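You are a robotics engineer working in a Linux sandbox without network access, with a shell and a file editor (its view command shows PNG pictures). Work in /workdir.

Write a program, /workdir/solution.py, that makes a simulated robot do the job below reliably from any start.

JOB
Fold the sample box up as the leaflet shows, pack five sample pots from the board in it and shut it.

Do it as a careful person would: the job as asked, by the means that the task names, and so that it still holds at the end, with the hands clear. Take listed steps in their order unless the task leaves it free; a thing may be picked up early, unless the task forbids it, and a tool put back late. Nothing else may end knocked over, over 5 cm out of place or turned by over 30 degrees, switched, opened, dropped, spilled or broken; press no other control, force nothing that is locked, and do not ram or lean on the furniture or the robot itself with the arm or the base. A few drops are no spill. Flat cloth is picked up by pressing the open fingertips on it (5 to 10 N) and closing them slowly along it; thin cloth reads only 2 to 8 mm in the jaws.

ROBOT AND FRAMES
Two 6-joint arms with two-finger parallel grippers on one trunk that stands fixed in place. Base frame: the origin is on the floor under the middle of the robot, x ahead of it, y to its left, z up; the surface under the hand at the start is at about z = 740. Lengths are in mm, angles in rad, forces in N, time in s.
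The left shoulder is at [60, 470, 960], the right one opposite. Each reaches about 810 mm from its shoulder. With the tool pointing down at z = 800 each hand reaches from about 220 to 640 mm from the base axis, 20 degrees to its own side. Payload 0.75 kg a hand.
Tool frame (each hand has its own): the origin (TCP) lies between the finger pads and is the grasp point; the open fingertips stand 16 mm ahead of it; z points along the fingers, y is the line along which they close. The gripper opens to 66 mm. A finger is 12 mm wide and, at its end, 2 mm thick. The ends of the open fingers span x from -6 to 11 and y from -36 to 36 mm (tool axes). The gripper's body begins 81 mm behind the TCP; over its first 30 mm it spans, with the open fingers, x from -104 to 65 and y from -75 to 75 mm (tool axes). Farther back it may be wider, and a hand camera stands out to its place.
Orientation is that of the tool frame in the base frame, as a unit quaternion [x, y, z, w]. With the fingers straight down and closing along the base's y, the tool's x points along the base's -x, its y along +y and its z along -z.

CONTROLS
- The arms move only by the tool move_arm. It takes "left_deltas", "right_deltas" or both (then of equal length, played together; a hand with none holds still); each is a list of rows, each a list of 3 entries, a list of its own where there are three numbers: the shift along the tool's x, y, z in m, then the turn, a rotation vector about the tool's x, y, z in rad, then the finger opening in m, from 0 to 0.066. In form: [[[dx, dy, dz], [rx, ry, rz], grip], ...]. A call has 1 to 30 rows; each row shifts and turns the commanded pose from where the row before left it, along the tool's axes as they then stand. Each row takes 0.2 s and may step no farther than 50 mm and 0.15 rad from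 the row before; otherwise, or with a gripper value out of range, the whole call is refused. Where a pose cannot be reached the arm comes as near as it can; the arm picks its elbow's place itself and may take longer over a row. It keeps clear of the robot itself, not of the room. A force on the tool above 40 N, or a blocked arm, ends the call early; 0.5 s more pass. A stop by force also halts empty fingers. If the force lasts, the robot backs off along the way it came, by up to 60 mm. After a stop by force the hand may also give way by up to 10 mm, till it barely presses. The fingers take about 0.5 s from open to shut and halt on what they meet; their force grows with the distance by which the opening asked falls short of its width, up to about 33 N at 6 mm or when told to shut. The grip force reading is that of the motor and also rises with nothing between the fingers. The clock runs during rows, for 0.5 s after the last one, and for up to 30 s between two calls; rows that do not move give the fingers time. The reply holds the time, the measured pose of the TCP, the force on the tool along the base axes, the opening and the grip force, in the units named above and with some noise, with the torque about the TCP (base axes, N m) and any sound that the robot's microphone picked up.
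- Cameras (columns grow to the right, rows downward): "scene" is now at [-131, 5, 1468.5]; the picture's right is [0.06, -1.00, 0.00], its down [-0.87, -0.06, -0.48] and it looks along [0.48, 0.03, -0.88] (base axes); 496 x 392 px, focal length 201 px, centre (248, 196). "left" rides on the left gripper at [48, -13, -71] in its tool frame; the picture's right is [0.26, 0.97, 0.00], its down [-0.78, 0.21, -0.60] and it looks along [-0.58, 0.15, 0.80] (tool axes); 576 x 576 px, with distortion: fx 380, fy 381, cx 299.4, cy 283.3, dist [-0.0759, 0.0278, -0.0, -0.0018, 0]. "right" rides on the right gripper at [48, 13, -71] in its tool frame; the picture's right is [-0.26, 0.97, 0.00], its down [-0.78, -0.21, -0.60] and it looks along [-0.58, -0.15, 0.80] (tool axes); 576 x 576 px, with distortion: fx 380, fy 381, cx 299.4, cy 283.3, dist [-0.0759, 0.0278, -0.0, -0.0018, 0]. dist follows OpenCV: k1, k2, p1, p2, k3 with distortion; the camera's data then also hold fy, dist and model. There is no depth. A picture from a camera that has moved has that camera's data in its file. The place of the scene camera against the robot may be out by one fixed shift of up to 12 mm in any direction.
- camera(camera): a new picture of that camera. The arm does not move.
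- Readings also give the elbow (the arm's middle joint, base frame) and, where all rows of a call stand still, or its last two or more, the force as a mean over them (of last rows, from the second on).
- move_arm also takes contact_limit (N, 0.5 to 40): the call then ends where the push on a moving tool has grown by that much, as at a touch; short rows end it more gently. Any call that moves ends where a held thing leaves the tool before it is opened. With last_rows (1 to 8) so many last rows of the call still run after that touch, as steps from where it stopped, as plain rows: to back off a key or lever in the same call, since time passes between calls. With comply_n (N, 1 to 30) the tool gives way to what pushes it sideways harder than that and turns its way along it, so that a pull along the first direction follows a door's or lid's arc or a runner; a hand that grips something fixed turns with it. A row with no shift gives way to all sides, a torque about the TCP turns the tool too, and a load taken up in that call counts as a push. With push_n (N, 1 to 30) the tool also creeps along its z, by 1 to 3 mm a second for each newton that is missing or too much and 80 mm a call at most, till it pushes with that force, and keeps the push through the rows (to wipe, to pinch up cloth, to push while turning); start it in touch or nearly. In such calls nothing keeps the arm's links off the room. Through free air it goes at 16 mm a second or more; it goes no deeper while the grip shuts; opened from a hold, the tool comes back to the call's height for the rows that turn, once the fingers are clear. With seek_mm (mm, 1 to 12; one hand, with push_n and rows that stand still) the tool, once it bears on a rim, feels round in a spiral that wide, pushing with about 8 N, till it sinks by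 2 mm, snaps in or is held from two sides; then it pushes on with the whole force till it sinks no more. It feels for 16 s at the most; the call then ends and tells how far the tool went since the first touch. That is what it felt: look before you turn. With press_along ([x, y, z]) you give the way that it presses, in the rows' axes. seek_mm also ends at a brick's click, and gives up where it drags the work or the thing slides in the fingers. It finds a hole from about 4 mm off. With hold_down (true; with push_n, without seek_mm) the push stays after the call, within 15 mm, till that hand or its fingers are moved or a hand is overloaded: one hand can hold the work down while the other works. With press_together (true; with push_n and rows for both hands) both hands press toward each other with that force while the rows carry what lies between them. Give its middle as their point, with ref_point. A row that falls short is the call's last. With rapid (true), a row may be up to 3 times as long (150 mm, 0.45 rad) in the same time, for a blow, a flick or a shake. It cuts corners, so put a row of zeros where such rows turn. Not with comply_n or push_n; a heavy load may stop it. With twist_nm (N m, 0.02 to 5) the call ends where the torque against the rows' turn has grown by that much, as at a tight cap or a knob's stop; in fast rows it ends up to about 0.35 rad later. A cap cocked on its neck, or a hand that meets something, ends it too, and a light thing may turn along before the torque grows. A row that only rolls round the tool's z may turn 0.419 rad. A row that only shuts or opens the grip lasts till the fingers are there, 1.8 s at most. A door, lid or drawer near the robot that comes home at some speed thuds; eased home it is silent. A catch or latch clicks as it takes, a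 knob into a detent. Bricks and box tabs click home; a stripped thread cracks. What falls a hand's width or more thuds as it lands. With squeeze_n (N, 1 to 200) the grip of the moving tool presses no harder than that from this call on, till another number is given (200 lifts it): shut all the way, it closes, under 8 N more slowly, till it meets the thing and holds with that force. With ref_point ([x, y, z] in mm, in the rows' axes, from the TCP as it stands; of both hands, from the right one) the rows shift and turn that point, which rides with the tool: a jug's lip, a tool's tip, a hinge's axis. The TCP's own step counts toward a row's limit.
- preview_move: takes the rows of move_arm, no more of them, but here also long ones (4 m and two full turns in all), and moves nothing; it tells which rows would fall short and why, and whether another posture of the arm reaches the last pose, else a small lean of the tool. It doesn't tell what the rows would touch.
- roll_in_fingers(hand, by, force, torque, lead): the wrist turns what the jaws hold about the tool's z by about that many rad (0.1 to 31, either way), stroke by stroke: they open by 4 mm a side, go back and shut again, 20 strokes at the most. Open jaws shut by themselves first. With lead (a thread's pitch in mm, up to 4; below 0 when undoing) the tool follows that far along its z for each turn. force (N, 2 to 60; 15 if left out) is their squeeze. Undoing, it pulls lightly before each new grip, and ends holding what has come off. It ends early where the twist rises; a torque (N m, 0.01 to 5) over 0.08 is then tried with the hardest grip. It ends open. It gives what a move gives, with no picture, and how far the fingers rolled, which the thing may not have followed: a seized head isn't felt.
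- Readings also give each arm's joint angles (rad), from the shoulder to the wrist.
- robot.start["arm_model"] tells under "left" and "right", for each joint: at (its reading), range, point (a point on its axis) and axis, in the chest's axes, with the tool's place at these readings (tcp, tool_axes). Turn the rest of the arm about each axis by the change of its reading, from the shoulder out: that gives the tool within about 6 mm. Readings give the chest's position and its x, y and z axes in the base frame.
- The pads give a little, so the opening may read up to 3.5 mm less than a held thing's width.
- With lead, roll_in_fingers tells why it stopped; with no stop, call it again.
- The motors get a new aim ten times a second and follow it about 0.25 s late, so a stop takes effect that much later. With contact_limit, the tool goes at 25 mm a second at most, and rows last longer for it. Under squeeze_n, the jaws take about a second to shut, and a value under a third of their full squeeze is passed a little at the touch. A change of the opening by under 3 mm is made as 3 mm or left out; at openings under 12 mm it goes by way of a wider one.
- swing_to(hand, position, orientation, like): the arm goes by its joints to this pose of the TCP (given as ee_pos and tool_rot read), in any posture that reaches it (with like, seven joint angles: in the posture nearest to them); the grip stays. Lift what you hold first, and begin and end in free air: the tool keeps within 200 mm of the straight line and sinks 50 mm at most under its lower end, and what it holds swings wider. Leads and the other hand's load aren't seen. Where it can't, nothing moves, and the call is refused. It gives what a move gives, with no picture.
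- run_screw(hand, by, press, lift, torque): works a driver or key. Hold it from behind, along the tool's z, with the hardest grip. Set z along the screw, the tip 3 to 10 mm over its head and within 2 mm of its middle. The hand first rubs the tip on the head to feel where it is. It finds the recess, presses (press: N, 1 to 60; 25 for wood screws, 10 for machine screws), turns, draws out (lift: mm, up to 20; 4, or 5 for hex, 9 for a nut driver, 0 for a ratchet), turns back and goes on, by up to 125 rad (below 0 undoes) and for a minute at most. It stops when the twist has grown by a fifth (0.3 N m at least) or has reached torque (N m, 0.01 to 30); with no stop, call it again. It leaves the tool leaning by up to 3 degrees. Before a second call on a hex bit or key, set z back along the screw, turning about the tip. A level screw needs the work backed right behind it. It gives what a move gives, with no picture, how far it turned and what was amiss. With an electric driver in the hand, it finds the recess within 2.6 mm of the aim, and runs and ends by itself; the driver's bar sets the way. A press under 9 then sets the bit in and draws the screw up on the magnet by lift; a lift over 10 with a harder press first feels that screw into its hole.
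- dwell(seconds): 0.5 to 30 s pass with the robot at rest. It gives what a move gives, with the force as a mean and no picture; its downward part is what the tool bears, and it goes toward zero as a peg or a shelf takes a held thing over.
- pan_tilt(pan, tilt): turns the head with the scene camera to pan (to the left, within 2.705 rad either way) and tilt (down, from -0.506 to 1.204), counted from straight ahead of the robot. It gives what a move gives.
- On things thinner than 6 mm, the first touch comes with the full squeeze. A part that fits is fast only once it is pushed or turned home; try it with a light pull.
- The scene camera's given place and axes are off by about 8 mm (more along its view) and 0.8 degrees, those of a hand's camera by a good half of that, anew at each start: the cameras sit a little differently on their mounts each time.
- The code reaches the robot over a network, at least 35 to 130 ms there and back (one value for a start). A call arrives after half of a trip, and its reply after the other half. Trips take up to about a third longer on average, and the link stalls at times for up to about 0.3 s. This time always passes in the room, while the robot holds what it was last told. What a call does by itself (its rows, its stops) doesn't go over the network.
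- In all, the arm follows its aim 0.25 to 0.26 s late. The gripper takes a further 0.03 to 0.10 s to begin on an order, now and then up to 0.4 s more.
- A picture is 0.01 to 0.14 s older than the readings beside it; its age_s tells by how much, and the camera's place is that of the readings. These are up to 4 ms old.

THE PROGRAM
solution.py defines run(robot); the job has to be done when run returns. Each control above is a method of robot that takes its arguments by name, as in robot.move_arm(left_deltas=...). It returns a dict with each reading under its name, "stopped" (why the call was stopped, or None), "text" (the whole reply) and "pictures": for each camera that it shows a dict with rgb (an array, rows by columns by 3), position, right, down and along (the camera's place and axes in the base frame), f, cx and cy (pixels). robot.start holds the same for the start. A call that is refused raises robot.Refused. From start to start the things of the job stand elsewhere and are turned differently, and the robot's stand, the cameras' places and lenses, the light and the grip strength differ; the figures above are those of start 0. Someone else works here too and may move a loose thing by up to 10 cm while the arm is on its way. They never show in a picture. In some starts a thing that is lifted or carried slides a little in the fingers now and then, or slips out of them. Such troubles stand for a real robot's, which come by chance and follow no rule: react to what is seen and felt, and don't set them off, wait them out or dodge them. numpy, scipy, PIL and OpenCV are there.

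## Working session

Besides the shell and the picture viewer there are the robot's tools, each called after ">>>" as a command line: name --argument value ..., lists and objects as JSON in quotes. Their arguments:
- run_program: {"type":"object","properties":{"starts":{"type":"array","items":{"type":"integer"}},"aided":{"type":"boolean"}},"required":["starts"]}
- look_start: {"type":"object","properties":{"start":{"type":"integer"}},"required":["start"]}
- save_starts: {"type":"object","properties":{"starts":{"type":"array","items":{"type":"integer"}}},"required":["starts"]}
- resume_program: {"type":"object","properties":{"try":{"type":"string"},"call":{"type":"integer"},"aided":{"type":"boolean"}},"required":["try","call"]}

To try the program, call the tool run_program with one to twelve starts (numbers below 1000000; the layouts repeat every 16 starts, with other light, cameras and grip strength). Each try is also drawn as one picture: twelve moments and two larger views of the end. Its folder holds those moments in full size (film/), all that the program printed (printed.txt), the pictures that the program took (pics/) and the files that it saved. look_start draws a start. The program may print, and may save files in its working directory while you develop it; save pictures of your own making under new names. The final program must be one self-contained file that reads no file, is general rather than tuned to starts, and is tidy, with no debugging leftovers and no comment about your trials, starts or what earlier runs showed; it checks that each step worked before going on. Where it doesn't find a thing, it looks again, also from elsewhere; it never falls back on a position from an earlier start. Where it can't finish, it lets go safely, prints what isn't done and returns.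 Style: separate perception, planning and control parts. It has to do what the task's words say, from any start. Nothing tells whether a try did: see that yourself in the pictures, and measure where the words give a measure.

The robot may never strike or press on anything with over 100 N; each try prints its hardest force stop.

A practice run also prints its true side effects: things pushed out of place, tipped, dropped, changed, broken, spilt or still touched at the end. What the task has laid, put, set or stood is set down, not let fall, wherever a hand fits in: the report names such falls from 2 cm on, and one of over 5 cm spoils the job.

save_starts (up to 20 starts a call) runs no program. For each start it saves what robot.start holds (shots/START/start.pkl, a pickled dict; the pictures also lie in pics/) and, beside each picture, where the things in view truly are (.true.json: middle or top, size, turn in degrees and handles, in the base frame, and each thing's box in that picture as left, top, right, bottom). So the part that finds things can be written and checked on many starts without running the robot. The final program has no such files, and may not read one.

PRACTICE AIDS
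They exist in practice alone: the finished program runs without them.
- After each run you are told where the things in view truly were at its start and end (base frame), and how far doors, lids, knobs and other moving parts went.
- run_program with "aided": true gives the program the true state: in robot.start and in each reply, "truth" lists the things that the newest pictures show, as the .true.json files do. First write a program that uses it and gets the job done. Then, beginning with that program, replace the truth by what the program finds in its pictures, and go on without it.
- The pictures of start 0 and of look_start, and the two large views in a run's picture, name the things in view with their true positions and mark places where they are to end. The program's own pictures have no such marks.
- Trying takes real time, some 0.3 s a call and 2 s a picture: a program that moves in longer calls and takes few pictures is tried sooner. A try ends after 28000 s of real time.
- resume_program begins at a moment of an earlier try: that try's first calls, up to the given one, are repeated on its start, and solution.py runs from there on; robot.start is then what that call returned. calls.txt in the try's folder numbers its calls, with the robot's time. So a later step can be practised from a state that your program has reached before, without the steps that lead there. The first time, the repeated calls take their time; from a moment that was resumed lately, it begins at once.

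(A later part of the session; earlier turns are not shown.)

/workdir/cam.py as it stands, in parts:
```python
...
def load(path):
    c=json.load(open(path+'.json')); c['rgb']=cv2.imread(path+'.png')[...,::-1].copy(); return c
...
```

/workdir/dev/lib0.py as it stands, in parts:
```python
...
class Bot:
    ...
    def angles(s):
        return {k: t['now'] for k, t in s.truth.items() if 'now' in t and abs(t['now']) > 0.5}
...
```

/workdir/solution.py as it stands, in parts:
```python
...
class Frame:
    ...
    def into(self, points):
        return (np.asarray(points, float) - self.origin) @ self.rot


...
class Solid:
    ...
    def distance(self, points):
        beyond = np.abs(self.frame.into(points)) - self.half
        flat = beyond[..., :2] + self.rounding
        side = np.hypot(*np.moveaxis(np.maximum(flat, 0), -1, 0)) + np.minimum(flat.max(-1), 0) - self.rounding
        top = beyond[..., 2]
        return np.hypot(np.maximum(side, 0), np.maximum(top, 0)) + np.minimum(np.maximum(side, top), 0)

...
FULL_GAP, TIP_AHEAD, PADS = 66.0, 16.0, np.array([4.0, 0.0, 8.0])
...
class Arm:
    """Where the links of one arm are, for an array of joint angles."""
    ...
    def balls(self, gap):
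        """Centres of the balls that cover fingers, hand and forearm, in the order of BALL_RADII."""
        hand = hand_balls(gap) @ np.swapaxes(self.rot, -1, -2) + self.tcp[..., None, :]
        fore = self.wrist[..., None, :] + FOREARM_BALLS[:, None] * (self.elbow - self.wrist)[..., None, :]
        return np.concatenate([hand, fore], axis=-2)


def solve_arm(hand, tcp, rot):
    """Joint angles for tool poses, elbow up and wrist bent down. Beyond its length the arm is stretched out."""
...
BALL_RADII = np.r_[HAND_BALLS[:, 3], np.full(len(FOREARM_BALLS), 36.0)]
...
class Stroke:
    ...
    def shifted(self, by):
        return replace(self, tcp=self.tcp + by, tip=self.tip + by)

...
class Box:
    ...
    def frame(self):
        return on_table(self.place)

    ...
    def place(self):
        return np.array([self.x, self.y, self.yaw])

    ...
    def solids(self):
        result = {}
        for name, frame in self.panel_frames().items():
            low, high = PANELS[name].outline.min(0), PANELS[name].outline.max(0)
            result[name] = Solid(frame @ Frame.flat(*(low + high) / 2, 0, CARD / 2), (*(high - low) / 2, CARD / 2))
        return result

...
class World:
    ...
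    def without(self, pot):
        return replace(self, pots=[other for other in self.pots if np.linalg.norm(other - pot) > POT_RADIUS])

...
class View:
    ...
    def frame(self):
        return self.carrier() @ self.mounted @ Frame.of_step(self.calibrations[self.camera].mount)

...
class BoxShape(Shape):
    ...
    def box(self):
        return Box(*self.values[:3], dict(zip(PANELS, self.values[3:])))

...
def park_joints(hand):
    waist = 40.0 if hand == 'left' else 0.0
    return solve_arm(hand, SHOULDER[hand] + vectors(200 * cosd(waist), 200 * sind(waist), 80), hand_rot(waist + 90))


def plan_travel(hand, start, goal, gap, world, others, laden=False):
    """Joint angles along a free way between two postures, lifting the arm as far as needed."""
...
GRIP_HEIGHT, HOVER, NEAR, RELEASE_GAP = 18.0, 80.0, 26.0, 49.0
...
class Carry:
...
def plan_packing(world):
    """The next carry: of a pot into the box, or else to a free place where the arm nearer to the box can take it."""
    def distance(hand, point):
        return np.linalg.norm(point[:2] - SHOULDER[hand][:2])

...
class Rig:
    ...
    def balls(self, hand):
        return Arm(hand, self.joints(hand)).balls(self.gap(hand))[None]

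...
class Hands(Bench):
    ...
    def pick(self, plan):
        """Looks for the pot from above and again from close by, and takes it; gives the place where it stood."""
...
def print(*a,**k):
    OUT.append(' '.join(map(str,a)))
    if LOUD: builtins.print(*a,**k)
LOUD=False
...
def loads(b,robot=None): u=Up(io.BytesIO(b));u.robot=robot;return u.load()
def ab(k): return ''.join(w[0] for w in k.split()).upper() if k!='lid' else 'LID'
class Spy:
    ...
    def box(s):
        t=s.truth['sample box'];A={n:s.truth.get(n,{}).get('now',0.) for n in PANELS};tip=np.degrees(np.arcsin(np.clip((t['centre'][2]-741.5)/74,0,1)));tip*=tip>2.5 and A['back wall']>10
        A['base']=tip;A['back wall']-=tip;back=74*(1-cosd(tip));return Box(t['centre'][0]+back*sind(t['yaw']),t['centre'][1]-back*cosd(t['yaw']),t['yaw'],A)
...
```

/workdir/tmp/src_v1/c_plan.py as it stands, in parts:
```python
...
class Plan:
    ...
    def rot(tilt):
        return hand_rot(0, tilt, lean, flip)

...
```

```bash
cd /workdir; sed -n 488,512p runs/135_start148/log.txt | cut -c1-200; echo; sed -n 703,728p runs/135_start148/log.txt | cut -c1-200; sed -n 703,728p runs/135_start148/calls.txt | tr '\n' ';'; ls runs/135_start148/pics | sed -n 1,400p | tr '\n' ' ' | cut -c1-3000; ls runs/135_start148/film; sed -n 1,180p src/a_base.py
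```

```text
488 dwell  0
489 camera  0
490 move_arm l [ 324.8    2.4 1004.6] F[-1.  4. -0.] g66.0 29
491 move_arm l [ 329.2 -116.2  907.2] F[-1.  5.  1.] g66.0 30
492 move_arm l [ 319.1 -156.4  844.7] F[-4.  7. -0.] g66.0 15
493 swing_to  0
494 dwell  0
495 camera  0
496 move_arm l [ 316.7 -157.9  790.3] F[ 0. -1.  2.] g66.0 3
497 dwell  0
498 camera  0
499 move_arm l [ 316.8 -156.   763.1] F[-2.  7.  2.] g66.0 4
500 move_arm l [ 316.4 -158.4  763.4] F[-2.  5.  4.] g39.0 5
501 move_arm l [ 314.8 -157.2  843.1] F[-0. -2. -4.] g39.0 5
502 move_arm l [380.7 213.5 843.9] F[ 0. -1.  2.] g39.0 19
503 swing_to  0
504 dwell  0
505 camera  0
506 dwell  0
507 move_arm l [ 313.7 -159.7  846.7] F[-2.  6.  0.] g39.0 19
508 swing_to  0
509 move_arm l [ 316.2 -158.9  765.1] F[1. 0. 2.] g39.0 7
510 move_arm l [ 314.5 -158.1  843.8] F[ 1. -1. -3.] g66.0 7
511 move_arm l [ 301.7 -137.5  920.2] F[ 3. -8. -1.] g66.0 12
512 swing_to  0

703 camera  0
704 move_arm r [ 251.9 -464.4 1033.6] F[ 4. -0.  2.] g49.2 22
705 move_arm l [273.5   3.4 850.1] F[-4.  6.  0.] g66.0 29
706 swing_to  0
707 dwell  0
708 camera  0
709 move_arm l [273.    3.4 795.8] F[1. 1. 2.] g66.0 3
710 dwell  0
711 camera  0
712 move_arm l [272.6   3.8 768.9] F[-0.  2.  1.] g66.0 4
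713 move_arm l [271.5   2.8 767.6] F[-0.  1.  2.] g39.3 5
714 move_arm l [273.    4.2 848.8] F[ 1. -1. -3.] g39.3 5
715 move_arm l [235.5 446.6 852.1] F[ 0. -1.  2.] g39.3 17
716 swing_to  0
717 dwell  0
718 camera  0
719 dwell  0
720 move_arm l [271.3   3.7 851.3] F[-4.  5. -0.] g39.3 21
721 swing_to  0
722 move_arm l [270.4   2.6 767.5] F[ 2. -2.  7.] g39.3 7
723 move_arm l [272.4   2.4 849.8] F[ 1. -2. -3.] g66.0 7
724 move_arm l [288.7   4.4 931.8] F[-5.  7. -1.] g66.0 12
725 swing_to  0
726 swing_to  0
727 move_arm l [ 252.4  352.8 1041.7] F[ 4. -2. -0.] g66.0 13
728 dwell  0
703 1658.7 s camera;704 1663.9 s move_arm;705 1670.2 s move_arm;706 1671.0 s swing_to;707 1672.1 s dwell;708 1672.1 s camera;709 1673.5 s move_arm;710 1674.6 s dwell;711 1674.6 s camera;712 1676.0 s move_arm;713 1679.0 s move_arm;714 1680.5 s move_arm;715 1684.5 s move_arm;716 1685.3 s swing_to;717 1686.4 s dwell;718 1686.4 s camera;719 1688.8 s dwell;720 1693.7 s move_arm;721 1694.4 s swing_to;722 1696.4 s move_arm;723 1698.4 s move_arm;724 1701.3 s move_arm;725 1702.1 s swing_to;726 1702.8 s swing_to;727 1706.2 s move_arm;728 1707.2 s dwell;000_left.json 000_left.png 000_right.json 000_right.png 000_scene.json 000_scene.png 007_scene.json 007_scene.png 011_left.json 011_left.png 015_left.json 015_left.png 019_left.json 019_left.png 023_left.json 023_left.png 030_right.json 030_right.png 035_right.json 035_right.png 040_right.json 040_right.png 044_right.json 044_right.png 049_scene.json 049_scene.png 051_scene.json 051_scene.png 056_left.json 056_left.png 066_left.json 066_left.png 070_left.json 070_left.png 103_left.json 103_left.png 106_scene.json 106_scene.png 111_left.json 111_left.png 119_left.json 119_left.png 123_left.json 123_left.png 163_left.json 163_left.png 167_left.json 167_left.png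 189_left.json 189_left.png 193_left.json 193_left.png 214_left.json 214_left.png 218_left.json 218_left.png 239_left.json 239_left.png 242_scene.json 242_scene.png 246_left.json 246_left.png 254_left.json 254_left.png 260_left.json 260_left.png 281_left.json 281_left.png 286_left.json 286_left.png 290_left.json 290_left.png 293_left.json 293_left.png 297_left.json 297_left.png 303_left.json 303_left.png 308_left.json 308_left.png 313_left.json 313_left.png 320_left.json 320_left.png 355_left.json 355_left.png 359_scene.json 359_scene.png 363_left.json 363_left.png 371_left.json 371_left.png 378_left.json 378_left.png 401_left.json 401_left.png 405_left.json 405_left.png 409_left.json 409_left.png 419_left.json 419_left.png 423_left.json 423_left.png 450_left.json 450_left.png 453_scene.json 453_scene.png 457_left.json 457_left.png 465_left.json 465_left.png 470_right.json 470_right.png 499_left.json 499_left.png 503_left.json 503_left.png 512_left.json 512_left.png 515_left.json 515_left.png 520_left.json 520_left.png 523_left.json 523_left.png 526_scene.json 526_scene.png 528_scene.json 528_scene.png 532_left.json 532_left.png 539_left.json 539_left.png 545_left.json 545_left.png 548_left.json 548_left.png 556_left.json 556_left.png 567_left.json 567_left.png 570_scene.json 570_scene.png 573_left.json 573_left.png 576_left.json 576_left.png 579_scene.json 579_scene.png 582_left.json 582_left.png 587_left.json 587_left.png 590_scene.json 590_scene.png 593_left.json 593_left.png 596_left.json 596_left.png 599_scene.json 599_scene.png 602_left.json 602_left.png 605_left.json 605_left.png 609_scene.json 609_scene.png 613_right.json 613_right.png 616_right.json 616_right.png 625_right.json 625_right.png 630_left.json 630_left.png 633_left.json 633_left.png 640_left.json 640_left.png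 644_left.json 644_left.png 649_right.json 649_right.png 653_right.json 653_right.png 662_right.json 662_right.png 667_left.json 667_left.png 670_left.json 670_left.png 677_left.json 677_left.png 681_left.json 681_left.png 686_right.json 686_right.png 689_right.json 689_right.png 698_right.json 698_right.png 704_left.json 704_left.png 707_left.json 707_left.png 713_left.json 713_left.png 716_left.json 716_left.png 719_scene.json 719_scene.png 724_left.json 724_left.png 727_left.json 727_left.png 735_left.json 735_left
00_0s.png
01_120s.png
02_250s.png
03_610s.png
04_931s.png
05_1289s.png
06_1483s.png
07_1800s.png
08_1849s.png
09_1914s.png
10_1963s.png
11_1991s.png
"""Fold a roll-end sample box, pack five pots in it and shut it.

Parts: geometry, models (arms, hands, box), perception, planning, control, and the job itself.
Lengths are in mm. Joint angles are in rad, all other angles in degrees. The box frame has its origin on the table
under the middle of the base panel, Y toward the lid and X to the right as seen from the front wall.
"""
import contextlib
import functools
import itertools
import re
from dataclasses import dataclass, field, replace

import cv2
import numpy as np
from scipy.ndimage import distance_transform_edt, map_coordinates
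from scipy.sparse import coo_matrix
from scipy.sparse.csgraph import dijkstra
from scipy.spatial import cKDTree
from scipy.spatial.distance import cdist
from scipy.spatial.transform import Rotation, Slerp


class Trouble(Exception):
    """A step cannot go on as it was planned."""


# ======================================================================================================================
# Geometry
# ======================================================================================================================

X, Y, Z = np.eye(3)


def sind(angle):
    return np.sin(np.radians(angle))


def cosd(angle):
    return np.cos(np.radians(angle))


def unit(v):
    v = np.asarray(v, float)
    return v / np.maximum(np.linalg.norm(v, axis=-1, keepdims=True), 1e-12)


def spin(axis, angle):
    """Rotation matrices about coordinate axis 0, 1 or 2 for any array of angles in rad."""
    angle = np.asarray(angle, float)
    i, j = (axis + 1) % 3, (axis + 2) % 3
    rot = np.zeros(angle.shape + (3, 3))
    rot[..., axis, axis] = 1
    rot[..., i, i] = rot[..., j, j] = np.cos(angle)
    rot[..., j, i] = np.sin(angle)
    rot[..., i, j] = -rot[..., j, i]
    return rot


def turn(axis, degrees):
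    return spin(axis, np.radians(degrees))


def from_rotvec(v):
    return cv2.Rodrigues(np.asarray(v, float))[0]


def to_rotvec(rot):
    return Rotation.from_matrix(rot).as_rotvec()


def rotate(rot, v):
    return (rot @ np.asarray(v, float)[..., None])[..., 0]


def wrap(degrees):
    return (degrees + 180.0) % 360.0 - 180.0


def vectors(x, y, z):
    return np.stack(np.broadcast_arrays(x, y, z), axis=-1).astype(float)


def ramp(start, end, step):
    """Even values after start, up to and with end, at most step apart."""
    start, end = np.asarray(start, float), np.asarray(end, float)
    count = max(1, int(np.ceil(np.linalg.norm(end - start) / step)))
    return np.linspace(start, end, count + 1)[1:]


def polyline(points, step):
    points = np.asarray(points, float)
    return np.concatenate([points[:1]] + [ramp(a, b, step) for a, b in zip(points, points[1:])])


@dataclass
class Frame:
    origin: np.ndarray
    rot: np.ndarray

    @staticmethod
    def flat(x, y, yaw, z=0.0):
        return Frame(np.array([x, y, z], float), turn(2, yaw))

    @staticmethod
    def of_step(step):
        """The frame that is shifted by the first three numbers and turned by the last three."""
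        return Frame(np.array(step[:3], float), from_rotvec(np.radians(step[3:])))

    def __matmul__(self, inner):
        return Frame(self.out(inner.origin), self.rot @ inner.rot)

    def inverse(self):
        return Frame(self.into(np.zeros(3)), self.rot.T)

    def out(self, points):
        return np.asarray(points, float) @ self.rot.T + self.origin

    def into(self, points):
        return (np.asarray(points, float) - self.origin) @ self.rot


@dataclass
class Solid:
    """A block whose upright edges may be rounded off, up to a cylinder."""
    frame: Frame
    half: tuple
    rounding: float = 0.0

    def distance(self, points):
        beyond = np.abs(self.frame.into(points)) - self.half
        flat = beyond[..., :2] + self.rounding
        side = np.hypot(*np.moveaxis(np.maximum(flat, 0), -1, 0)) + np.minimum(flat.max(-1), 0) - self.rounding
        top = beyond[..., 2]
        return np.hypot(np.maximum(side, 0), np.maximum(top, 0)) + np.minimum(np.maximum(side, top), 0)

    def hides(self, eye, points, margin=0.0):
        start = self.frame.into(eye)
        ray = self.frame.into(points) - start + 1e-9
        half = np.add(self.half, margin)
        one, other = (-half - start) / ray, (half - start) / ray
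        return np.maximum(np.minimum(one, other).max(-1), 0) < np.minimum(np.maximum(one, other).min(-1), 1)


# ======================================================================================================================
# Models: arms and hands
# ======================================================================================================================

HANDS = ('left', 'right')
OTHER = {'left': 'right', 'right': 'left'}
TABLE_Z = 740.0
SHOULDER = {'left': np.array([60.0, 470.0, 960.0]), 'right': np.array([60.0, -470.0, 960.0])}
UPPER_ARM, FOREARM, WRIST_TO_TCP = np.array([59.5, 0.0, 300.0]), 300.0, 199.8
JOINT_RANGE = np.array([[-3.054, 3.054], [-1.815, 1.2217], [0.3, 3.107],
                        [-3.054, 3.054], [0.25, 2.199], [-3.054, 3.054]])
JOINT_STIFFNESS = np.array([75.0, 262.0, 330.0, 70.0, 145.0, 18.0])
FULL_GAP, TIP_AHEAD, PADS = 66.0, 16.0, np.array([4.0, 0.0, 8.0])
TABLE = Solid(Frame.flat(510, 200, 0, TABLE_Z), (290, 500, 100))
PLINTH = Solid(Frame.flat(-67, 0, 0, 805), (250, 700, 33))
COLUMN = Solid(Frame.flat(0, 0, 0, 400), (85, 85, 400), 85)


class Arm:
    """Where the links of one arm are, for an array of joint angles."""

    def __init__(self, hand, q):
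        q = np.asarray(q, float)
        waist = spin(2, q[..., 0])
        upper = waist @ spin(1, q[..., 1])
        fore = upper @ spin(1, q[..., 2])
        rolled = fore @ spin(2, q[..., 3])
        self.rot = rolled @ spin(1, q[..., 4]) @ spin(2, q[..., 5])
        self.shoulder = np.broadcast_to(SHOULDER[hand], q.shape[:-1] + (3,))
        self.elbow = self.shoulder + upper @ UPPER_ARM
        self.wrist = self.elbow + fore[..., 2] * FOREARM
        self.tcp = self.wrist + self.rot[..., 2] * WRIST_TO_TCP
        self.axes = np.stack([waist[..., 2], waist[..., 1], waist[..., 1], fore[..., 2], rolled[..., 1],
                              self.rot[..., 2]], axis=-2)
        self.pivots = np.stack([self.shoulder] * 2 + [self.elbow] + [self.wrist] * 3, axis=-2)

    def torques(self, point, force):
```

```bash
cd /workdir; ls tmp | tr '\n' ' ' | cut -c1-1500; echo; cat mk.sh; cat tmp/p4.py | head -40; grep -n "LID_OPEN\|POSTURES\|UPRIGHT\|ROCKED" src/*.py | cut -c1-200
```

```text
S.py a.png b.png c1.py e.py ends.py final_v16.py final_v17.py final_v20.py final_v20_validated.py fit004.pkl fit4.pkl fl.py fw.py fwstat.py l0.png l1.py l2.py lf.py lf2.py lidstat.py m1.py m2.py m3.py m4.py m5.py o1 o1.txt o2 o2.txt p1.py p2.py p3.py p3.txt p3_0.txt p3_1.txt p3a.txt p3b.txt p4.py p4a.txt p4b.txt p5.py p6.py p6a.txt p6b.txt p7.py pl.py plot.py poses_086_start1.pkl poses_086_start12.pkl poses_086_start6.pkl pv.py q.py reflow.py rockstat.py s0.png s1.py scenes0.png scenes1.png src_n src_r130 src_r131 src_r135 src_v1 src_v10 src_v11 src_v12 src_v13 src_v14 src_v15 src_v16 src_v17 src_v18 src_v19 src_v2 src_v20 src_v3 src_v4 src_v5 src_v6 src_v7 src_v8 src_v9 st.py t0.py t1.py t10.py t11.py t12.py t2.py t3.py t4.py t5.py t6.py t7.py t8.py t9.py top.py tr.sh v1.py v2.py v3.py v3_0.pkl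 v3_1.pkl v4.py v5.py v5_0.txt v5_1.txt w1.py w2.py w3.py w4.py why.py 

#!/bin/bash
cd /workdir; cat src/a_base.py src/b_vision.py src/c_plan.py src/d_control.py src/e_job.py dev/h.py "$@" > solution.py; python -c "exec(open('solution.py').read())"
exec(open('tmp/p1.py').read().split("if __name__")[0])
import builtins
def simulate(s,seed):
    rng=np.random.default_rng(seed*100+s)
    w=world(s);tag=''
    jig=lambda w,a=5:w.at(w.box.place+rng.uniform(-a,a,3)*[1,1,0.4])
    w=jig(w)
    if seed%2:
        for _ in range(200):
            ang=rng.uniform(0,6.3);d=rng.uniform(40,100)*np.array([np.cos(ang),np.sin(ang),0])
            v=replace(w,board=w.board+d,pots=[p+d for p in w.pots])
            if board_solid(v.board).distance(v.box.rim(10)).min()>12 and v.board[0]>300 and all(p[0]>230 for p in v.pots): w=v;tag=f'board+{d[:2].round()}';break
    todo=[list(g) for g in FOLDING+PACKING+CLOSING];out=[];t0=time.time();moved=0
    while todo:
        plans=[(choose(st.ways(w.box),w,AMPLE-5),st) for st in todo[0]]
        ok=[(p,st) for p,st in plans if p and ((p.merit>=GOOD_ROOM and st.name!='pots') or moved)]
        if ok:
            p,st=max(ok,key=lambda e:e[0].merit);w=w.bent(st.result);todo[0].remove(st);moved=0
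            out.append(f"{''.join(x[0] for x in st.name.split()).upper()}{p.hand[0]}{p.merit:.0f}"+(f'[{p.way.cost:.0f}]' if st.kind=='front' else ''))
            if not todo[0]: todo.pop(0)
            if st.name!='pots': w=jig(w,4)
            continue
        if moved>3: out.append('STUCK');break
        path=plan_station(w,todo);moved+=1
        if path is None: out.append('NOSTATION '+todo[0][0].name);w=jig(w,0.5);continue
        legs=''
        while len(path)>1:
            p,part=plan_slide(w,path)
            if not p: legs+='X';break
            legs+=p.hand[0];w=jig(w.at(part[-1]),3);path=path[len(part)-1:]
        out.append(f"->({w.box.x:.0f},{w.box.y:.0f},{wrap(w.box.yaw):.0f}){legs}")
    builtins.print(s,seed,tag,' '.join(out),f'{time.time()-t0:.0f}s',flush=True)
for seed in eval(sys.argv[2]):
    for s in eval(sys.argv[1]): simulate(s,seed)
src/c_plan.py:413:    angle, tip = 90.0 if box.angles['front wall'] > 50 else 80.0, ROCKED['base'] if box.rocked else 0.0
src/c_plan.py:473:                 else [(UPRIGHT['back wall'] - 2, angle, 28)] * 2)
src/c_plan.py:474:    return tuple(Way(bending(flip, lean, start, peak, end), (), (ROCKED, UPRIGHT), (), lean ** 2 / 45,
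src/c_plan.py:538:LID_OPEN = [{'back wall': wall, 'lid': lid, 'lid flap': 62.0}
src/c_plan.py:543:UPRIGHT, SAGGED, ROCKED = POSTURES = [{'base': base, 'back wall': wall, 'lid': 0.0}
src/c_plan.py:890:            return *LID_OPEN, SHUT
src/c_plan.py:891:        return POSTURES if set(self.panels) & set(LID) else ({},)
src/c_plan.py:902:ON_ITS_LID = (Step('back wall', 'back', (*LID[:2], 'lid flap'), {**UPRIGHT, 'lid flap': 0.0}, {'back crease': 30}),
src/c_plan.py:903:              Step('lid flap', 'rock', ('lid flap',), {**ROCKED, 'lid flap': 66.0}, {'base': 20, 'lid flap': 51}))
src/c_plan.py:911:           [Step('base down', 'rock', ('lid flap',), {**UPRIGHT, 'lid flap': 66.0}, {'back wall': 30}, ON_ITS_LID)]]
src/e_job.py:114:        taken, sights, votes, guesses = [], [], 0, POSTURES if self.world.box.rocked else guesses
```

```bash
cd /workdir; sed -n 405,560p src/c_plan.py; head -12 tmp/p1.py; cat > tmp/q.py <<'E'
import sys
exec(open('runs/135_start148/solution.py').read())
M=pickle.load(open('runs/135_start148/marks.pkl','rb'))
for k in ('before pots',"pot''''''"):
    t,n,b=M[k];st,T=loads(b,None)
    w=st['world'];sp=Spy.__new__(Spy);sp.truth=T;tb=sp.box()
    builtins.print(k,n,w.box.place.round(),{ab(a):round(v) for a,v in w.box.angles.items()});builtins.print('   true',tb.place.round(),{ab(a):round(v) for a,v in tb.angles.items()})
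E
python tmp/q.py
```

```text
    for heading, y in itertools.product(range(0, 360, 45), (30, 60)):
        descend = Stroke.of_tip(vectors(0, y, CARD + np.array([170, 120, 70, 40, 20, 10])), hand_rot(heading))
        ways.append(Way({'descend': descend, 'hold': descend[-1].shifted(-10 * Z), 'leave': descend[:1:-1]}))
    return tuple(ways)


def grip_ways(box):
    """Sets of ways to move the box: one for each side wall that stands, or else the ways to drag it."""
    angle, tip = 90.0 if box.angles['front wall'] > 50 else 80.0, ROCKED['base'] if box.rocked else 0.0
    return [wall_ways(name, angle, tip) for name in SIDES if box.angles[name] > 50] or [drag_ways()]


def lid_slope(box):
    """The slope from the foot of the back wall to the end of the lid, to the nearest four degrees."""
    return 4 * round((box.angles['back wall'] + box.angles['lid'] * PANELS['lid'].length / LID_REACH) / 4)


def holding(flip, lean, shapes):
    """Poses on the lid's flap, each for a slope of the lid, an angle of the flap, and a distance from its crease."""
    flat = PANELS['lid flap'].frame
    poses = [Stroke.of_pads(on_flap(radius, angle), hand_rot(0, angle - 90, lean, flip))
             .placed(flat.inverse() @ PANELS['back wall'].folded(slope) @ flat) for slope, angle, radius in shapes]
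    return sum(poses[1:], poses[0])


def bending(flip, lean, start, peak, end):
    """The fingers take the lid's flap, move it from the start to the peak and to the end, and let it go.

    A lid in the air may be lower than it seems, so the fingers come wide open and keep low."""
    first, rise, sink = (holding(flip, lean, shapes) for shapes in ([start], ramp(start, peak, 5), ramp(peak, end, 5)))
    gap, aside = (FULL_GAP, -8 * flip * first.rot[0, :, 1]) if start[0] else (40, np.zeros(3))
    opened = sink[[-1] * 3].opened(34)
    return {'descend': first[[0] * 4].opened(gap).shifted(aside + np.outer([-70, -45, -20, 0], first.rot[0, :, 2])),
            'hold': first[[0] * 6].shifted(np.outer(np.linspace(1, 0, 6), aside)), 'rise': rise, 'sink': sink,
            'leave': opened + opened.onward(-60 * opened.rot[0, :, 2], 20)}


def lifting_lid(flip, lean):
    """The edge of the flat lid is bent up a little; the outer finger goes under it and lifts the lid off the table."""
    def outer(points, tilts=-45, gaps=FULL_GAP):
        return Stroke.of_tip(points, hand_rot(0, tilts, lean, flip), gaps, -flip, gaps * (gaps > CARD))

    under = (outer(np.linspace((-59, 0, 6), (-56, 0, 5), 8), np.linspace(-4, -45, 8))
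             + outer(polyline([(-50, 0, 5), (-36, 0, 5), (-25, 0, 7)], 6)))
    slopes = ramp(2, LIFTED[0] + 1, 3)
    lift = outer(LID_REACH * X + on_flap(LID_REACH + np.interp(slopes, [2, 23], [24, 16]), slopes, -CARD / 2))
    return {**seating(flip, lean), **pumping(PANELS['lid flap'].length, flip, lean, FLAP_LIFTS[:1]),
            'lift': under + lift, 'hold': outer(lift.tip[-1], gaps=np.r_[ramp(FULL_GAP, 10, 10), [CARD] * 3])}


@functools.cache
def back_ways(slope):
    """Ways to raise the back wall by the end of the lid, which is kept taut."""
    ways, stages = [], tuple({'back wall': angle} for angle in (slope, 45, 90))
    for flip, lean in itertools.product((1, -1), LEANS):
        start = (slope, *LIFTED[1:]) if slope > LYING else LIFTED
        strokes = bending(flip, lean, start, (BACK_PEAK, -4, start[2] + 2), (46, -4, start[2] + 2))
        if slope <= LYING:
            strokes = {**lifting_lid(flip, lean), **{name: strokes[name] for name in ('rise', 'sink', 'leave')}}
        ways.append(Way(strokes, (), stages, ('middle of base',), lean ** 2 / 45, PANELS['lid flap'].frame, LID))
    return tuple(ways)


@functools.cache
def rock_ways(slope, angle, back):
    """Ways to take the lid by its flap, and to fold that while the box is rocked back, or else to rock it forward."""
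    start = (slope, max(angle, 30), 24 if slope else 28)
    peak, end = (((0, FLAP_PEAKS['lid flap'], 26), (0, rest_angle(FLAP_PEAKS['lid flap']), 26)) if back
                 else [(UPRIGHT['back wall'] - 2, angle, 28)] * 2)
    return tuple(Way(bending(flip, lean, start, peak, end), (), (ROCKED, UPRIGHT), (), lean ** 2 / 45,
                     PANELS['lid flap'].frame, LID) for flip, lean in itertools.product((1, -1), LEANS))


def lid_top(slope, along):
    """A point on the outside of the lid, so far from its hinge, while the back wall stands."""
    return vectors(0, 74 - along * cosd(slope) + CARD / 2 * sind(slope),
                   50.7 + along * sind(slope) + CARD / 2 * cosd(slope))


@functools.cache
def tuck_ways():
    """Ways for the hand in front: it keeps the box from sliding, then takes the lid's edge and tucks the flap in."""
    ways = []
    for (tilt, gap, inmost), flip, lean in itertools.product(((-25, 35, 104), (-15, 40, 97)), (1, -1), LID_LEANS):
        def fork(points, tilts=tilt, gaps=gap):
            return Stroke.of_tip(points, hand_rot(90, tilts, lean, flip), gaps, flip)

        edge = inmost + 26
        around = polyline([(0, -84, 38), (0, -102, 60), (0, -102, 150), (0, -24, 178)], 14)
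        slopes = ramp(50, 25, 2.5)
        pressed = fork(lid_top(np.array([12, 9, 7, 5, 3.5, 2, 1, 0.5]), 121), gaps=52)
        strokes = {'descend': fork(polyline([(0, -92, 110), (0, -86, 38), (0, -77, 36)], 15), -38),
                   'around': fork(around, np.interp(range(len(around)), [3, 9], [-38, tilt])),
                   'take': fork(np.r_[[(0, -16, 164)], lid_top(slopes, edge - (slopes - 25) / 5)]),
                   'push': fork(lid_top(np.linspace(25, 21, 9), np.linspace(edge, inmost, 9))),
                   'tuck': fork(lid_top(ramp(21, 11, 2), inmost + np.array([0, 0, 1, 2, 3]))),
                   'slip': fork(lid_top(np.array([14, 17, 17, 16, 15, 15]), np.linspace(inmost + 3, 121, 6)),
                                gaps=np.linspace(gap + 4, 52, 6)),
                   'press': pressed, 'leave': pressed.onward(20 * Z, 4) + pressed.shifted(20 * Z).onward(60 * Z, 20)}
        ways.append(Way(strokes, FRONT, ({'back wall': 90, 'lid': 65},), cost=abs(lean) / 5, leading=LID))
    return tuple(ways)


@functools.cache
def lid_ways(creased):
    """Ways for the hand behind: one finger sweeps back wall and lid over, and the other ends as a stop behind the wall.

    The wall has to stand before the wings come down on the ears. So the lid is bent from low down, and a lid that is
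    creased already is not touched till the wall stands."""
    ways, walls, bent = [], ramp(40, 90, 5), (0, 33, 85)
    if creased:
        points, tilts = polyline([(0, 150, 38), (0, 100, 38), (0, 75.5, 42), (0, 75.5, 55), bent], 5), 42
        gaps = np.clip((82 - points[:, 1]) / cosd(tilts), 8, FULL_GAP)
    else:
        rising = np.r_[vectors(0, [235, 225, 210], [100, 102, 105]), PANELS['back wall'].frame.out(on_flap(170, walls))]
        sliding, bending = ramp(rising[-1], (0, 75.5, 87), 14), ramp((0, 75.5, 87), bent, 5)
        points = np.r_[rising, sliding, bending]
        tilts = np.interp(range(len(points)), len(rising) - 1 + np.array([0, len(sliding)]), [20, 42])
        gaps = np.interp(range(len(points)), [0, len(rising) - 1], [20, FULL_GAP])
    behind = vectors(0, [79, 76, 74] + [73.5] * 7, np.r_[[40] * 4, ramp(40, 25, 2.5)])
    _, across, up = (lid_top(np.r_[[28] * 4, ramp(28, 5, 4)], 54) - behind).T
    for flip, lean in itertools.product((1, -1), LID_LEANS):
        sweep = Stroke.of_tip(points, hand_rot(90, tilts, lean, flip), gaps, -flip)
        stop = Stroke.of_tip(behind, hand_rot(90, np.degrees(np.arctan2(up, -across)), lean, flip),
                             np.hypot(across, up), flip)
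        strokes = {'descend': sweep[[0] * 5].shifted(vectors(0, 0, np.linspace(100, 0, 5))), 'sweep': sweep + stop[:4],
                   'hold': stop[3:], 'leave': stop[3].onward(12 * Y, 4) + stop[3].shifted(12 * Y).onward(70 * Z, 18)}
        ways.append(Way(strokes, (), ({}, {'back wall': 90}, SHUT), cost=abs(lean) / 5, leading=LID,
                        partners=tuck_ways()))
    return tuple(ways)


SHUT = dict.fromkeys(LID, 90.0)
LID_OPEN = [{'back wall': wall, 'lid': lid, 'lid flap': 62.0}
            for wall, lid in ((41.0, 2.0), (51.0, 24.0), (51.0, 48.0))]
BACK_PEAK, SOFT_LEVER, LID_LEANS = 94.0, 540.0, (0, -15, 15, -28, 28)
LID_REACH = PANELS['lid flap'].crease[1] - PANELS['back wall'].crease[1]
LYING, LIFTED = 10, (22, 23, 24)
UPRIGHT, SAGGED, ROCKED = POSTURES = [{'base': base, 'back wall': wall, 'lid': 0.0}
                                      for base, wall in ((0.0, 40.0), (0.0, 20.0), (37.0, 0.0))]
HOLD_SPOTS = {'rear of base': grid(np.arange(-48, 49, 12), [22, 35, 48], [CARD]),
              'middle of base': grid(np.arange(-60, 61, 15), [-22, -8, 6, 20], [CARD])}
HOLD_LEANS, HOLD_ROLLS = (0, 15, 25, 30, 35, 40, 45), np.arange(-180, 180, 30)


def hold_spots(way):
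    return np.concatenate([spots for name, spots in HOLD_SPOTS.items() if name in way.held_on])


def plan_hold(hand, world, way, others):
    """The best pose in which a hand can press the box on the table while the other hand takes its way, and its room."""
    spots = hold_spots(way)
    spot, lean, roll = grid(np.arange(len(spots)), HOLD_LEANS, HOLD_ROLLS).T
    spots = spots[spot.astype(int)]
    points = world.box.frame.out(spots)
    poses = Stroke.of_tip(points, leaning(hand, points, lean, roll))
import sys,time,pickle,glob,os;sys.path.insert(0,".")
exec("".join(open(f).read() for f in sorted(glob.glob("src/*.py"))+["dev/h.py"]));LOUD=True
np.set_printoptions(precision=1,suppress=True,linewidth=220)
LAY={0:((409,206,-19),(406,-205,165),(708,427,-76)),1:((315,136,-98),(330,-199,145),(676,545,-96)),2:((295,114,-119),(416,-249,178),(566,495,-96)),3:((341,211,-88),(363,-107,33),(662,630,-77)),4:((350,170,-4),(315,-234,143),(640,505,-81)),5:((301,221,27),(315,-125,27),(699,527,-90)),6:((370,232,-65),(452,-57,191),(797,637,-88)),7:((404,277,-96),(434,-72,242),(731,660,-104)),8:((294,197,-63),(433,-136,-59),(639,567,-77)),9:((344,172,-68),(388,-141,200),(719,583,-94)),10:((326,103,-29),(395,-186,-57),(667,433,-78)),11:((327,128,-80),(329,-161,64),(562,531,-85)),12:((336,204,-102),(472,-112,147),(714,558,-84)),13:((304,292,-96),(328,-103,153),(552,618,-98)),14:((338,290,-123),(374,-125,-82),(632,615,-95)),15:((381,261,-51),(479,-145,147),(760,600,-85))}
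def world(s):
    b,bo,lf=LAY[s];F=on_table(bo)
    return World(Box(*b),np.array(bo,float),np.array(lf,float),[F.out([x,y,9]) for x,y in ((-40,-85),(-40,0),(-40,85),(40,43),(40,-43))])
if __name__=='__main__':
  t=time.time();flap_ways('left side');print(time.time()-t)
  for s in LAY:
    w=world(s);t=time.time();o=[]
    for n in ('left side','right side'):
before pots 489 [337. 192. 168.] {'B': 0, 'RS': 90, 'RFE': 90, 'RBE': 85, 'FW': 90, 'WT': 90, 'IW': 90, 'BW': 40, 'LID': 0, 'RLW': 100, 'LF': 66, 'LS': 90, 'LFE': 90, 'LBE': 85, 'LLW': 100}
   true [331. 189. 168.] {'B': 0, 'RS': 89, 'RFE': 90, 'RBE': 85, 'FW': 89, 'WT': 85, 'IW': 94, 'BW': 38, 'LID': -1, 'RLW': 102, 'LF': 66, 'LS': 89, 'LFE': 90, 'LBE': 85, 'LLW': 101}
pot'''''' 703 [284. 479. 178.] {'B': 0, 'RS': 90, 'RFE': 90, 'RBE': 85, 'FW': 90, 'WT': 90, 'IW': 90, 'BW': 40, 'LID': 0, 'RLW': 100, 'LF': 66, 'LS': 90, 'LFE': 90, 'LBE': 85, 'LLW': 100}
   true [280. 477. 177.] {'B': 0, 'RS': 90, 'RFE': 90, 'RBE': 86, 'FW': 89, 'WT': 85, 'IW': 94, 'BW': 40, 'LID': 0, 'RLW': 102, 'LF': 68, 'LS': 89, 'LFE': 90, 'LBE': 85, 'LLW': 101}
```

```bash
cd /workdir; cat > tmp/q.py <<'E'
import sys
exec(open('runs/135_start148/solution.py').read());LOUD=True
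M=pickle.load(open('runs/135_start148/marks.pkl','rb'))
for k in ('before pots',"pot''''''"):
    t,n,b=M[k];st,T=loads(b,None)
    w=st['world'];sp=Spy.__new__(Spy);sp.truth=T;tb=sp.box()
    p=plan_packing(w);print(k,p.hand,p.start,p.goal,p.merit)
    w=w.without(p.start)
    a=p.pick.shifted(p.start+HOVER*Z);b=p.place.shifted(p.goal+HOVER*Z)
    j0,j1=(solve_arm(p.hand,s.tcp[0],s.rot[0]) for s in (a,b))
    oth=Arm('right',park_joints('right')).balls(66)[None]
    r=plan_travel(p.hand,j0,j1,39,w,oth,True);r=np.r_[j0[None],r]
    arm=Arm(p.hand,r);balls=arm.balls(39)
    sol=tb.solids()
    for i in range(len(r)):
        pad=arm.tcp[i]+arm.rot[i]@PADS
        d={n:(s.distance(balls[i])-BALL_RADII).min() for n,s in sol.items()};n=min(d,key=d.get)
        e={n:s.distance(pad) for n,s in sol.items()};m=min(e,key=e.get)
        print(i,(r[i]*57.3).round(),tb.frame.into(pad).round(),'lean',np.degrees(np.arccos(-arm.rot[i][2,2])).round(),ab(n),d[n].round(),ab(m),e[m].round())
E
python tmp/q.py
```

```text
before pots left [ 319.4 -171.9  749. ] [393.5 207.8 743. ] -4.178466828675716
0 [-70.  56.  47.   8.  44. 166.] [-64. 355. 107.] lean 34.0 LF 3.0 LF 131.0
1 [-70.  49.  47.   8.  44. 166.] [-68. 363. 191.] lean 41.0 LF 51.0 LF 152.0
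2 [-69.  47.  51.  10.  46. 159.] [-76. 338. 183.] lean 38.0 LF 48.0 LF 127.0
3 [-67.  45.  54.  12.  47. 151.] [-83. 313. 177.] lean 35.0 LF 47.0 LF 101.0
4 [-66.  43.  58.  14.  48. 144.] [-88. 287. 171.] lean 33.0 LF 38.0 LF 74.0
5 [-65.  41.  62.  16.  50. 136.] [-92. 260. 165.] lean 31.0 LF 18.0 LF 47.0
6 [-64.  39.  66.  19.  51. 128.] [-95. 233. 161.] lean 29.0 LF 4.0 LF 19.0
7 [-63.  37.  70.  21.  53. 121.] [-97. 205. 157.] lean 28.0 LF 9.0 LF 11.0
8 [-62.  35.  74.  23.  54. 113.] [-97. 176. 153.] lean 27.0 LF 9.0 LLW 20.0
9 [-61.  33.  78.  25.  55. 105.] [-96. 148. 151.] lean 26.0 LLW 19.0 LLW 35.0
10 [-60.  31.  82.  27.  57.  98.] [-94. 119. 149.] lean 26.0 LLW 34.0 LLW 51.0
11 [-59.  29.  85.  29.  58.  90.] [-91.  90. 148.] lean 27.0 LLW 51.0 LLW 67.0
12 [-58.  27.  89.  32.  59.  82.] [-86.  61. 148.] lean 28.0 LF 67.0 LLW 85.0
13 [-57.  25.  93.  34.  61.  75.] [-80.  32. 148.] lean 30.0 LF 76.0 LS 99.0
14 [-55.  23.  97.  36.  62.  67.] [-74.   4. 149.] lean 31.0 LF 87.0 LS 102.0
15 [-54.  21. 101.  38.  64.  60.] [-66. -24. 151.] lean 33.0 WT 93.0 LS 106.0
16 [-54.  28. 101.  38.  64.  60.] [-57. -31. 101.] lean 34.0 WT 46.0 WT 60.0
pot'''''' left [269.5   0.6 740. ] [230.9 454.3 743. ] 13.106752984423977
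0 [-58.  50.  56. -20.  88. -54.] [-14. 476.  98.] lean 24.0 LF 172.0 LF 258.0
1 [-58.  50.  56. -20.  88. -54.] [-14. 476.  98.] lean 24.0 LF 172.0 LF 258.0
2 [-53.  46.  62. -19.  86. -51.] [-41. 444. 105.] lean 23.0 LF 155.0 LF 225.0
3 [-49.  42.  68. -18.  84. -48.] [-63. 409. 112.] lean 22.0 LF 123.0 LF 190.0
4 [-45.  38.  74. -17.  82. -45.] [-80. 372. 118.] lean 22.0 LF 92.0 LF 153.0
5 [-41.  34.  80. -16.  81. -42.] [-92. 334. 123.] lean 21.0 LF 67.0 LF 115.0
6 [-36.  30.  86. -15.  79. -38.] [-99. 296. 128.] lean 20.0 LF 45.0 LF 77.0
7 [-32.  26.  92. -14.  77. -35.] [-101.  257.  131.] lean 20.0 LF 12.0 LID 40.0
8 [-28.  22.  98. -13.  76. -32.] [-98. 220. 134.] lean 19.0 LLW -2.0 LF 9.0
9 [-24.  18. 104. -12.  74. -29.] [-91. 183. 135.] lean 19.0 LF -1.0 LLW -1.0
10 [-20.  14. 110. -11.  72. -26.] [-79. 149. 136.] lean 18.0 LLW -0.0 LLW 19.0
11 [-15.  10. 116. -10.  70. -22.] [-62. 117. 135.] lean 18.0 LLW 24.0 LLW 44.0
12 [-11.   6. 121.  -9.  69. -19.] [-42.  88. 134.] lean 18.0 LLW 50.0 LLW 70.0
13 [ -7.   2. 127.  -8.  67. -16.] [-19.  63. 131.] lean 18.0 LLW 75.0 LBE 86.0
14 [ -3.  -2. 133.  -7.  65. -13.] [  7.  41. 127.] lean 17.0 RBE 83.0 RBE 93.0
15 [  2.  -6. 139.  -6.  64. -10.] [ 35.  24. 122.] lean 17.0 RBE 74.0 RBE 89.0
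16 [  2.   1. 139.  -6.  64. -10.] [ 48.  25. 101.] lean 24.0 RBE 52.0 RBE 71.0
```

```bash
cd /workdir; grep -n "TABLE\b" src/*.py | cut -c1-170; grep -n "TABLE\b" tmp/src_v20/*.py | cut -c1-170; sed -n 560,735p src/c_plan.py
```

```text
src/a_base.py:157:TABLE = Solid(Frame.flat(510, 200, 0, TABLE_Z), (290, 500, 100))
src/c_plan.py:52:            solids = [TABLE, *world.fixtures(), *world.box.solids().values()]
src/c_plan.py:609:        off_table = TABLE.distance(path.tip[path.tip[:, 2] < TABLE_Z + 5])
src/c_plan.py:706:            overhangs.append((np.abs(points - TABLE.frame.origin[:2]) - TABLE.half[:2]).max((1, 2), initial=-99))
tmp/src_v20/a_base.py:157:TABLE = Solid(Frame.flat(510, 200, 0, TABLE_Z), (290, 500, 100))
tmp/src_v20/c_plan.py:52:            solids = [TABLE, *world.fixtures(), *world.box.solids().values()]
tmp/src_v20/c_plan.py:565:        off_table = TABLE.distance(path.tip[path.tip[:, 2] < TABLE_Z + 5])
tmp/src_v20/c_plan.py:662:            overhangs.append((np.abs(points - TABLE.frame.origin[:2]) - TABLE.half[:2]).max((1, 2), initial=-99))
    poses = Stroke.of_tip(points, leaning(hand, points, lean, roll))
    joints = solve_arm(hand, poses.tcp, poses.rot)
    spare = np.minimum(joint_room(joints), AMPLE)
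    cost = lean / 8 + np.linalg.norm(spots, axis=1) / 40 + np.abs(joints[:, 5])
    order, best, least = np.argsort(cost - spare), (None, -np.inf), -np.inf
    order = order[spare[order] >= 0]
    for left in np.split(order, np.arange(120, len(order), 120)):
        for stage in (*way.stages, None):
            left = left[(spare[left] >= 0) & (spare[left] - cost[left] > least)]
            if len(left):
                balls = Arm(hand, joints[left]).balls(0.0)
                room = (room_between(balls, others) if stage is None
                        else ball_room(balls, world.bent(stage), way.held_on))
                spare[left] = np.minimum(spare[left], room)
        for number in left[spare[left] >= 0]:
            if spare[number] - cost[number] > least:
                best, least = (poses[int(number)], spare[number]), spare[number] - cost[number] + 1
    return best


def rim_room(world, stages):
    """The mm that the moving panels have to spare from the other things while they pass through these stages."""
    rim = swept(world.box, stages)
    return min(solid.distance(rim).min() for solid in world.fixtures()) - BODY_MARGIN if len(rim) else np.inf


def bracing_room(hand, places):
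    """What an arm is worth as a stop for the box at these places: it gives way most readily by turning at its base."""
    x, y = (SHOULDER[hand][:2] - places[..., :2]).T
    lever = x * cosd(places[..., 2]) + y * sind(places[..., 2])
    return np.maximum(AMPLE * (1 - (lever / SOFT_LEVER) ** 2), 1)


def partner_room(plan, world, others):
    """The mm that the hand with this plan has to spare, from the other arm as well."""
    if plan is None:
        return -np.inf
    path = plan.way.outline.placed(world.box.frame)
    balls = Arm(plan.hand, solve_arm(plan.hand, path.tcp, path.rot)).balls(path.gap)
    return min(plan.merit + plan.way.cost, room_between(balls, others).min() + HAND_MARGIN / 2,
               bracing_room(plan.hand, world.box.place))


def choose(ways, world, enough=np.inf, hands=HANDS):
    """The best plan that these ways offer where the box now is, or the first with enough room, or None."""
    ranked, box_room = [], rim_room(world, ways[0].stages)
    for way, hand in itertools.product(ways, hands) if box_room >= 0 else ():
        path = way.outline.placed(world.box.frame)
        joints = solve_arm(hand, path.tcp, path.rot)
        off_table = TABLE.distance(path.tip[path.tip[:, 2] < TABLE_Z + 5])
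        spare = min(joint_room(joints).min(), box_room, AMPLE, *-3 * off_table)
        if spare >= 0 and np.abs(np.diff(joints, axis=0)).max() < np.pi:
            ranked.append((spare - way.cost, spare, way, hand, joints))
    best, partners = None, {}
    for merit, spare, way, hand, joints in sorted(ranked, key=lambda entry: -entry[0]):
        if best and (best.merit >= merit or best.merit + best.way.cost >= enough):
            break
        balls, hold = Arm(hand, joints).balls(way.outline.gap), None
        spare = min(spare, *(ball_room(balls, world.bent(stage), way.touching, way.leading).min()
                             for stage in way.stages))
        if way.held_on and spare >= 0:
            hold, hold_room = plan_hold(OTHER[hand], world, way, balls)
            spare = min(spare, hold_room)
        if way.partners and spare >= 0:
            if hand not in partners:
                partners[hand] = choose(way.partners, world, enough, [OTHER[hand]])
            spare = min(spare, partner_room(partners[hand], world, balls[-8:-4]), bracing_room(hand, world.box.place))
        if spare >= 0 and (not best or spare - way.cost > best.merit):
            best = Plan(way, hand, spare - way.cost, hold, partners.get(hand))
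    return best


# ======================================================================================================================
# Planning: where the box has to stand for a step, and how it gets there
# ======================================================================================================================

MAP_CORNER, MAP_CELL, MAP_SIZE, MAP_HEIGHTS = np.array([-150.0, -700.0]), 5.0, np.array([250, 350]), (2, 40, 130)
YAW_TO_MM, PASSING_ROOM, GOOD_ROOM, HOLDER_REACH, FAR_AWAY = 3.0, 14.0, 8.0, 680.0, (5000, 0, 0)
FLOOR_RANGE, BALANCE_POINT, FOOTING = ((280, 720), (-220, 600)), np.array([0, 70, 2]), 20.0
REACH_RADII, REACH_YAWS = np.arange(100, 900, 20.0), np.arange(-180, 181, 7.5)


def thinned(points, spacing):
    """One low and one high point, at most, of each square of this size."""
    points = vectors(*points[:, :2].T, np.take(MAP_HEIGHTS, points[:, 2] > 20))
    return points[np.unique(np.round(points / spacing), axis=0, return_index=True)[1]]


def laid_out(points, places):
    """For each of many places of the box, the x and y on the table of these points of it."""
    return points[:, :2] @ np.swapaxes(turn(2, places[:, 2])[:, :2, :2], 1, 2) + places[:, None, :2]


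def place_gaps(places, place):
    """How far each of the places is from one place, with turns counted as mm."""
    return np.hypot(np.linalg.norm(places[:, :2] - place[:2], axis=1), YAW_TO_MM * wrap(places[:, 2] - place[2]))


class Floor:
    """Where on the table the box has room and can be held, and the shortest ways to there.

    It keeps to places that it can leave again once both side walls stand."""

    def __init__(self, world):
        cells = MAP_CORNER + MAP_CELL * grid(*map(np.arange, MAP_SIZE))
        layers = [np.min([solid.distance(vectors(*cells.T, TABLE_Z + height)) for solid in world.fixtures()], axis=0)
                  for height in MAP_HEIGHTS]
        self.map = np.array([layer - MAP_CELL * distance_transform_edt(layer < 0)
                             for layer in np.reshape(layers, (-1, *MAP_SIZE))])
        here, may_turn = world.box.place, bool(grip_ways(world.box)[0][0].touching)
        self.step = 15.0 if may_turn else 6.0
        axes = [now + self.step * np.arange(min(0, np.ceil((low - now) / self.step)),
                                            max(0, (high - now) // self.step) + 1)
                for now, (low, high) in zip(here, FLOOR_RANGE)]
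        axes.append(here[2] + np.arange(0, 360 if may_turn else 1, self.step / YAW_TO_MM))
        self.places, self.shape = grid(*axes), list(map(len, axes))
        self.start = int(np.argmin(np.linalg.norm(self.places - here, axis=1)))
        rim = world.box.frame.into(world.box.rim(20))
        walls = world.box.frame.into(world.box.bent(ROLLED).rim(20, SIDES if may_turn else ()))
        walls = walls[walls[:, 1] < PANELS['back wall'].crease[1]]
        room, overhang = self.survey(thinned(np.r_[rim, walls], 14), self.places)
        self.room = np.minimum(room, -self.survey(BALANCE_POINT[None], self.places)[1] - FOOTING)
        self.grip = np.max([self.grip_room(ways) for ways in grip_ways(world.box)], axis=0)
        self.toll = (1 + np.maximum(PASSING_ROOM - self.room, 0) / 2 + np.maximum(30 - self.room, 0) / 30
                     + np.maximum(overhang, 0) / 100 + np.maximum(GOOD_ROOM - self.grip, 0))
        self.explore()

    def grip_room(self, ways):
        """For each place, a guess at the room for a hand that holds the box in one of these ways."""
        body = ways[0].outline.tip[-1] * (1, 1, 0) + vectors(*grid((-60, 0, 60), (-45, 45)).T, MAP_HEIGHTS[2])
        return np.minimum(reach_at(ways, self.places), self.survey(body, self.places)[0] - 20)

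    def work_room(self, box, way, places):
        """For each place, a guess at the room that the raised panels and the hand leave in a step."""
        rim = box.frame.into(swept(box, way.stages))
        wrists = way.outline.tcp - 90 * way.outline.rot[..., 2]
        return np.minimum(self.survey(thinned(rim, 20), places)[0] - BODY_MARGIN,
                          self.survey(thinned(wrists, 30), places)[0] - 35)

    def survey(self, rim, places):
        """For each place, the mm from points of the box to the other things, and how far they overhang the table."""
        rooms, overhangs, layers = [], [], np.searchsorted(MAP_HEIGHTS, rim[:, 2])
        for some in np.array_split(places, len(places) // 4000 + 1):
            points = laid_out(rim, some)
            cells = np.clip(np.round((points - MAP_CORNER) / MAP_CELL).astype(int), 0, MAP_SIZE - 1)
            rooms.append(self.map[layers, cells[..., 0], cells[..., 1]].min(-1, initial=99))
            overhangs.append((np.abs(points - TABLE.frame.origin[:2]) - TABLE.half[:2]).max((1, 2), initial=-99))
        return np.concatenate(rooms), np.concatenate(overhangs)

    def explore(self):
        """Finds the ways. Where the box has too little room now, it may go only where it gets more."""
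        leeway = place_gaps(self.places, self.places[self.start]) / 25 - 3
        free = np.all([room >= np.minimum(room[self.start] + leeway, 2) for room in (self.room, self.grip)], axis=0)
        nodes = np.arange(len(free)).reshape(self.shape)
        pairs = [(nodes[1:], nodes[:-1], 1), (nodes[:, 1:], nodes[:, :-1], 1), (nodes[1:, 1:], nodes[:-1, :-1], 1.4),
                 (nodes[1:, :-1], nodes[:-1, 1:], 1.4), (nodes, np.roll(nodes, 1, axis=2), 1)]
        one, other, length = (np.concatenate([np.broadcast_to(pair[i], pair[0].shape).ravel() for pair in pairs])
                              for i in range(3))
        kept, tolls = free[one] & free[other], self.step * length * (self.toll[one] + self.toll[other]) / 2
        links = coo_matrix((tolls[kept], (one[kept], other[kept])), (len(free),) * 2)
        self.lengths, self.before = dijkstra(links, directed=False, indices=self.start, return_predecessors=True)

    def shun(self, place):
        self.toll += 40 * np.exp(-(place_gaps(self.places, place) / 40) ** 2)
        self.explore()

    def path_to(self, node):
        """Places from where the box is to one of the places, in as few straight legs as cost no more than that way."""
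        nodes = [node]
        while nodes[0] != self.start:
            nodes.insert(0, self.before[nodes[0]])
        corners, scale = self.places[nodes], np.array([1, 1, YAW_TO_MM])
        corners[:, 2] = np.unwrap(corners[:, 2], period=360)
        path, first, tolls = [corners[:1]], 0, self.toll.reshape(self.shape)
        while first < len(nodes) - 1:
            for last in range(len(nodes) - 1, first, -1):
```

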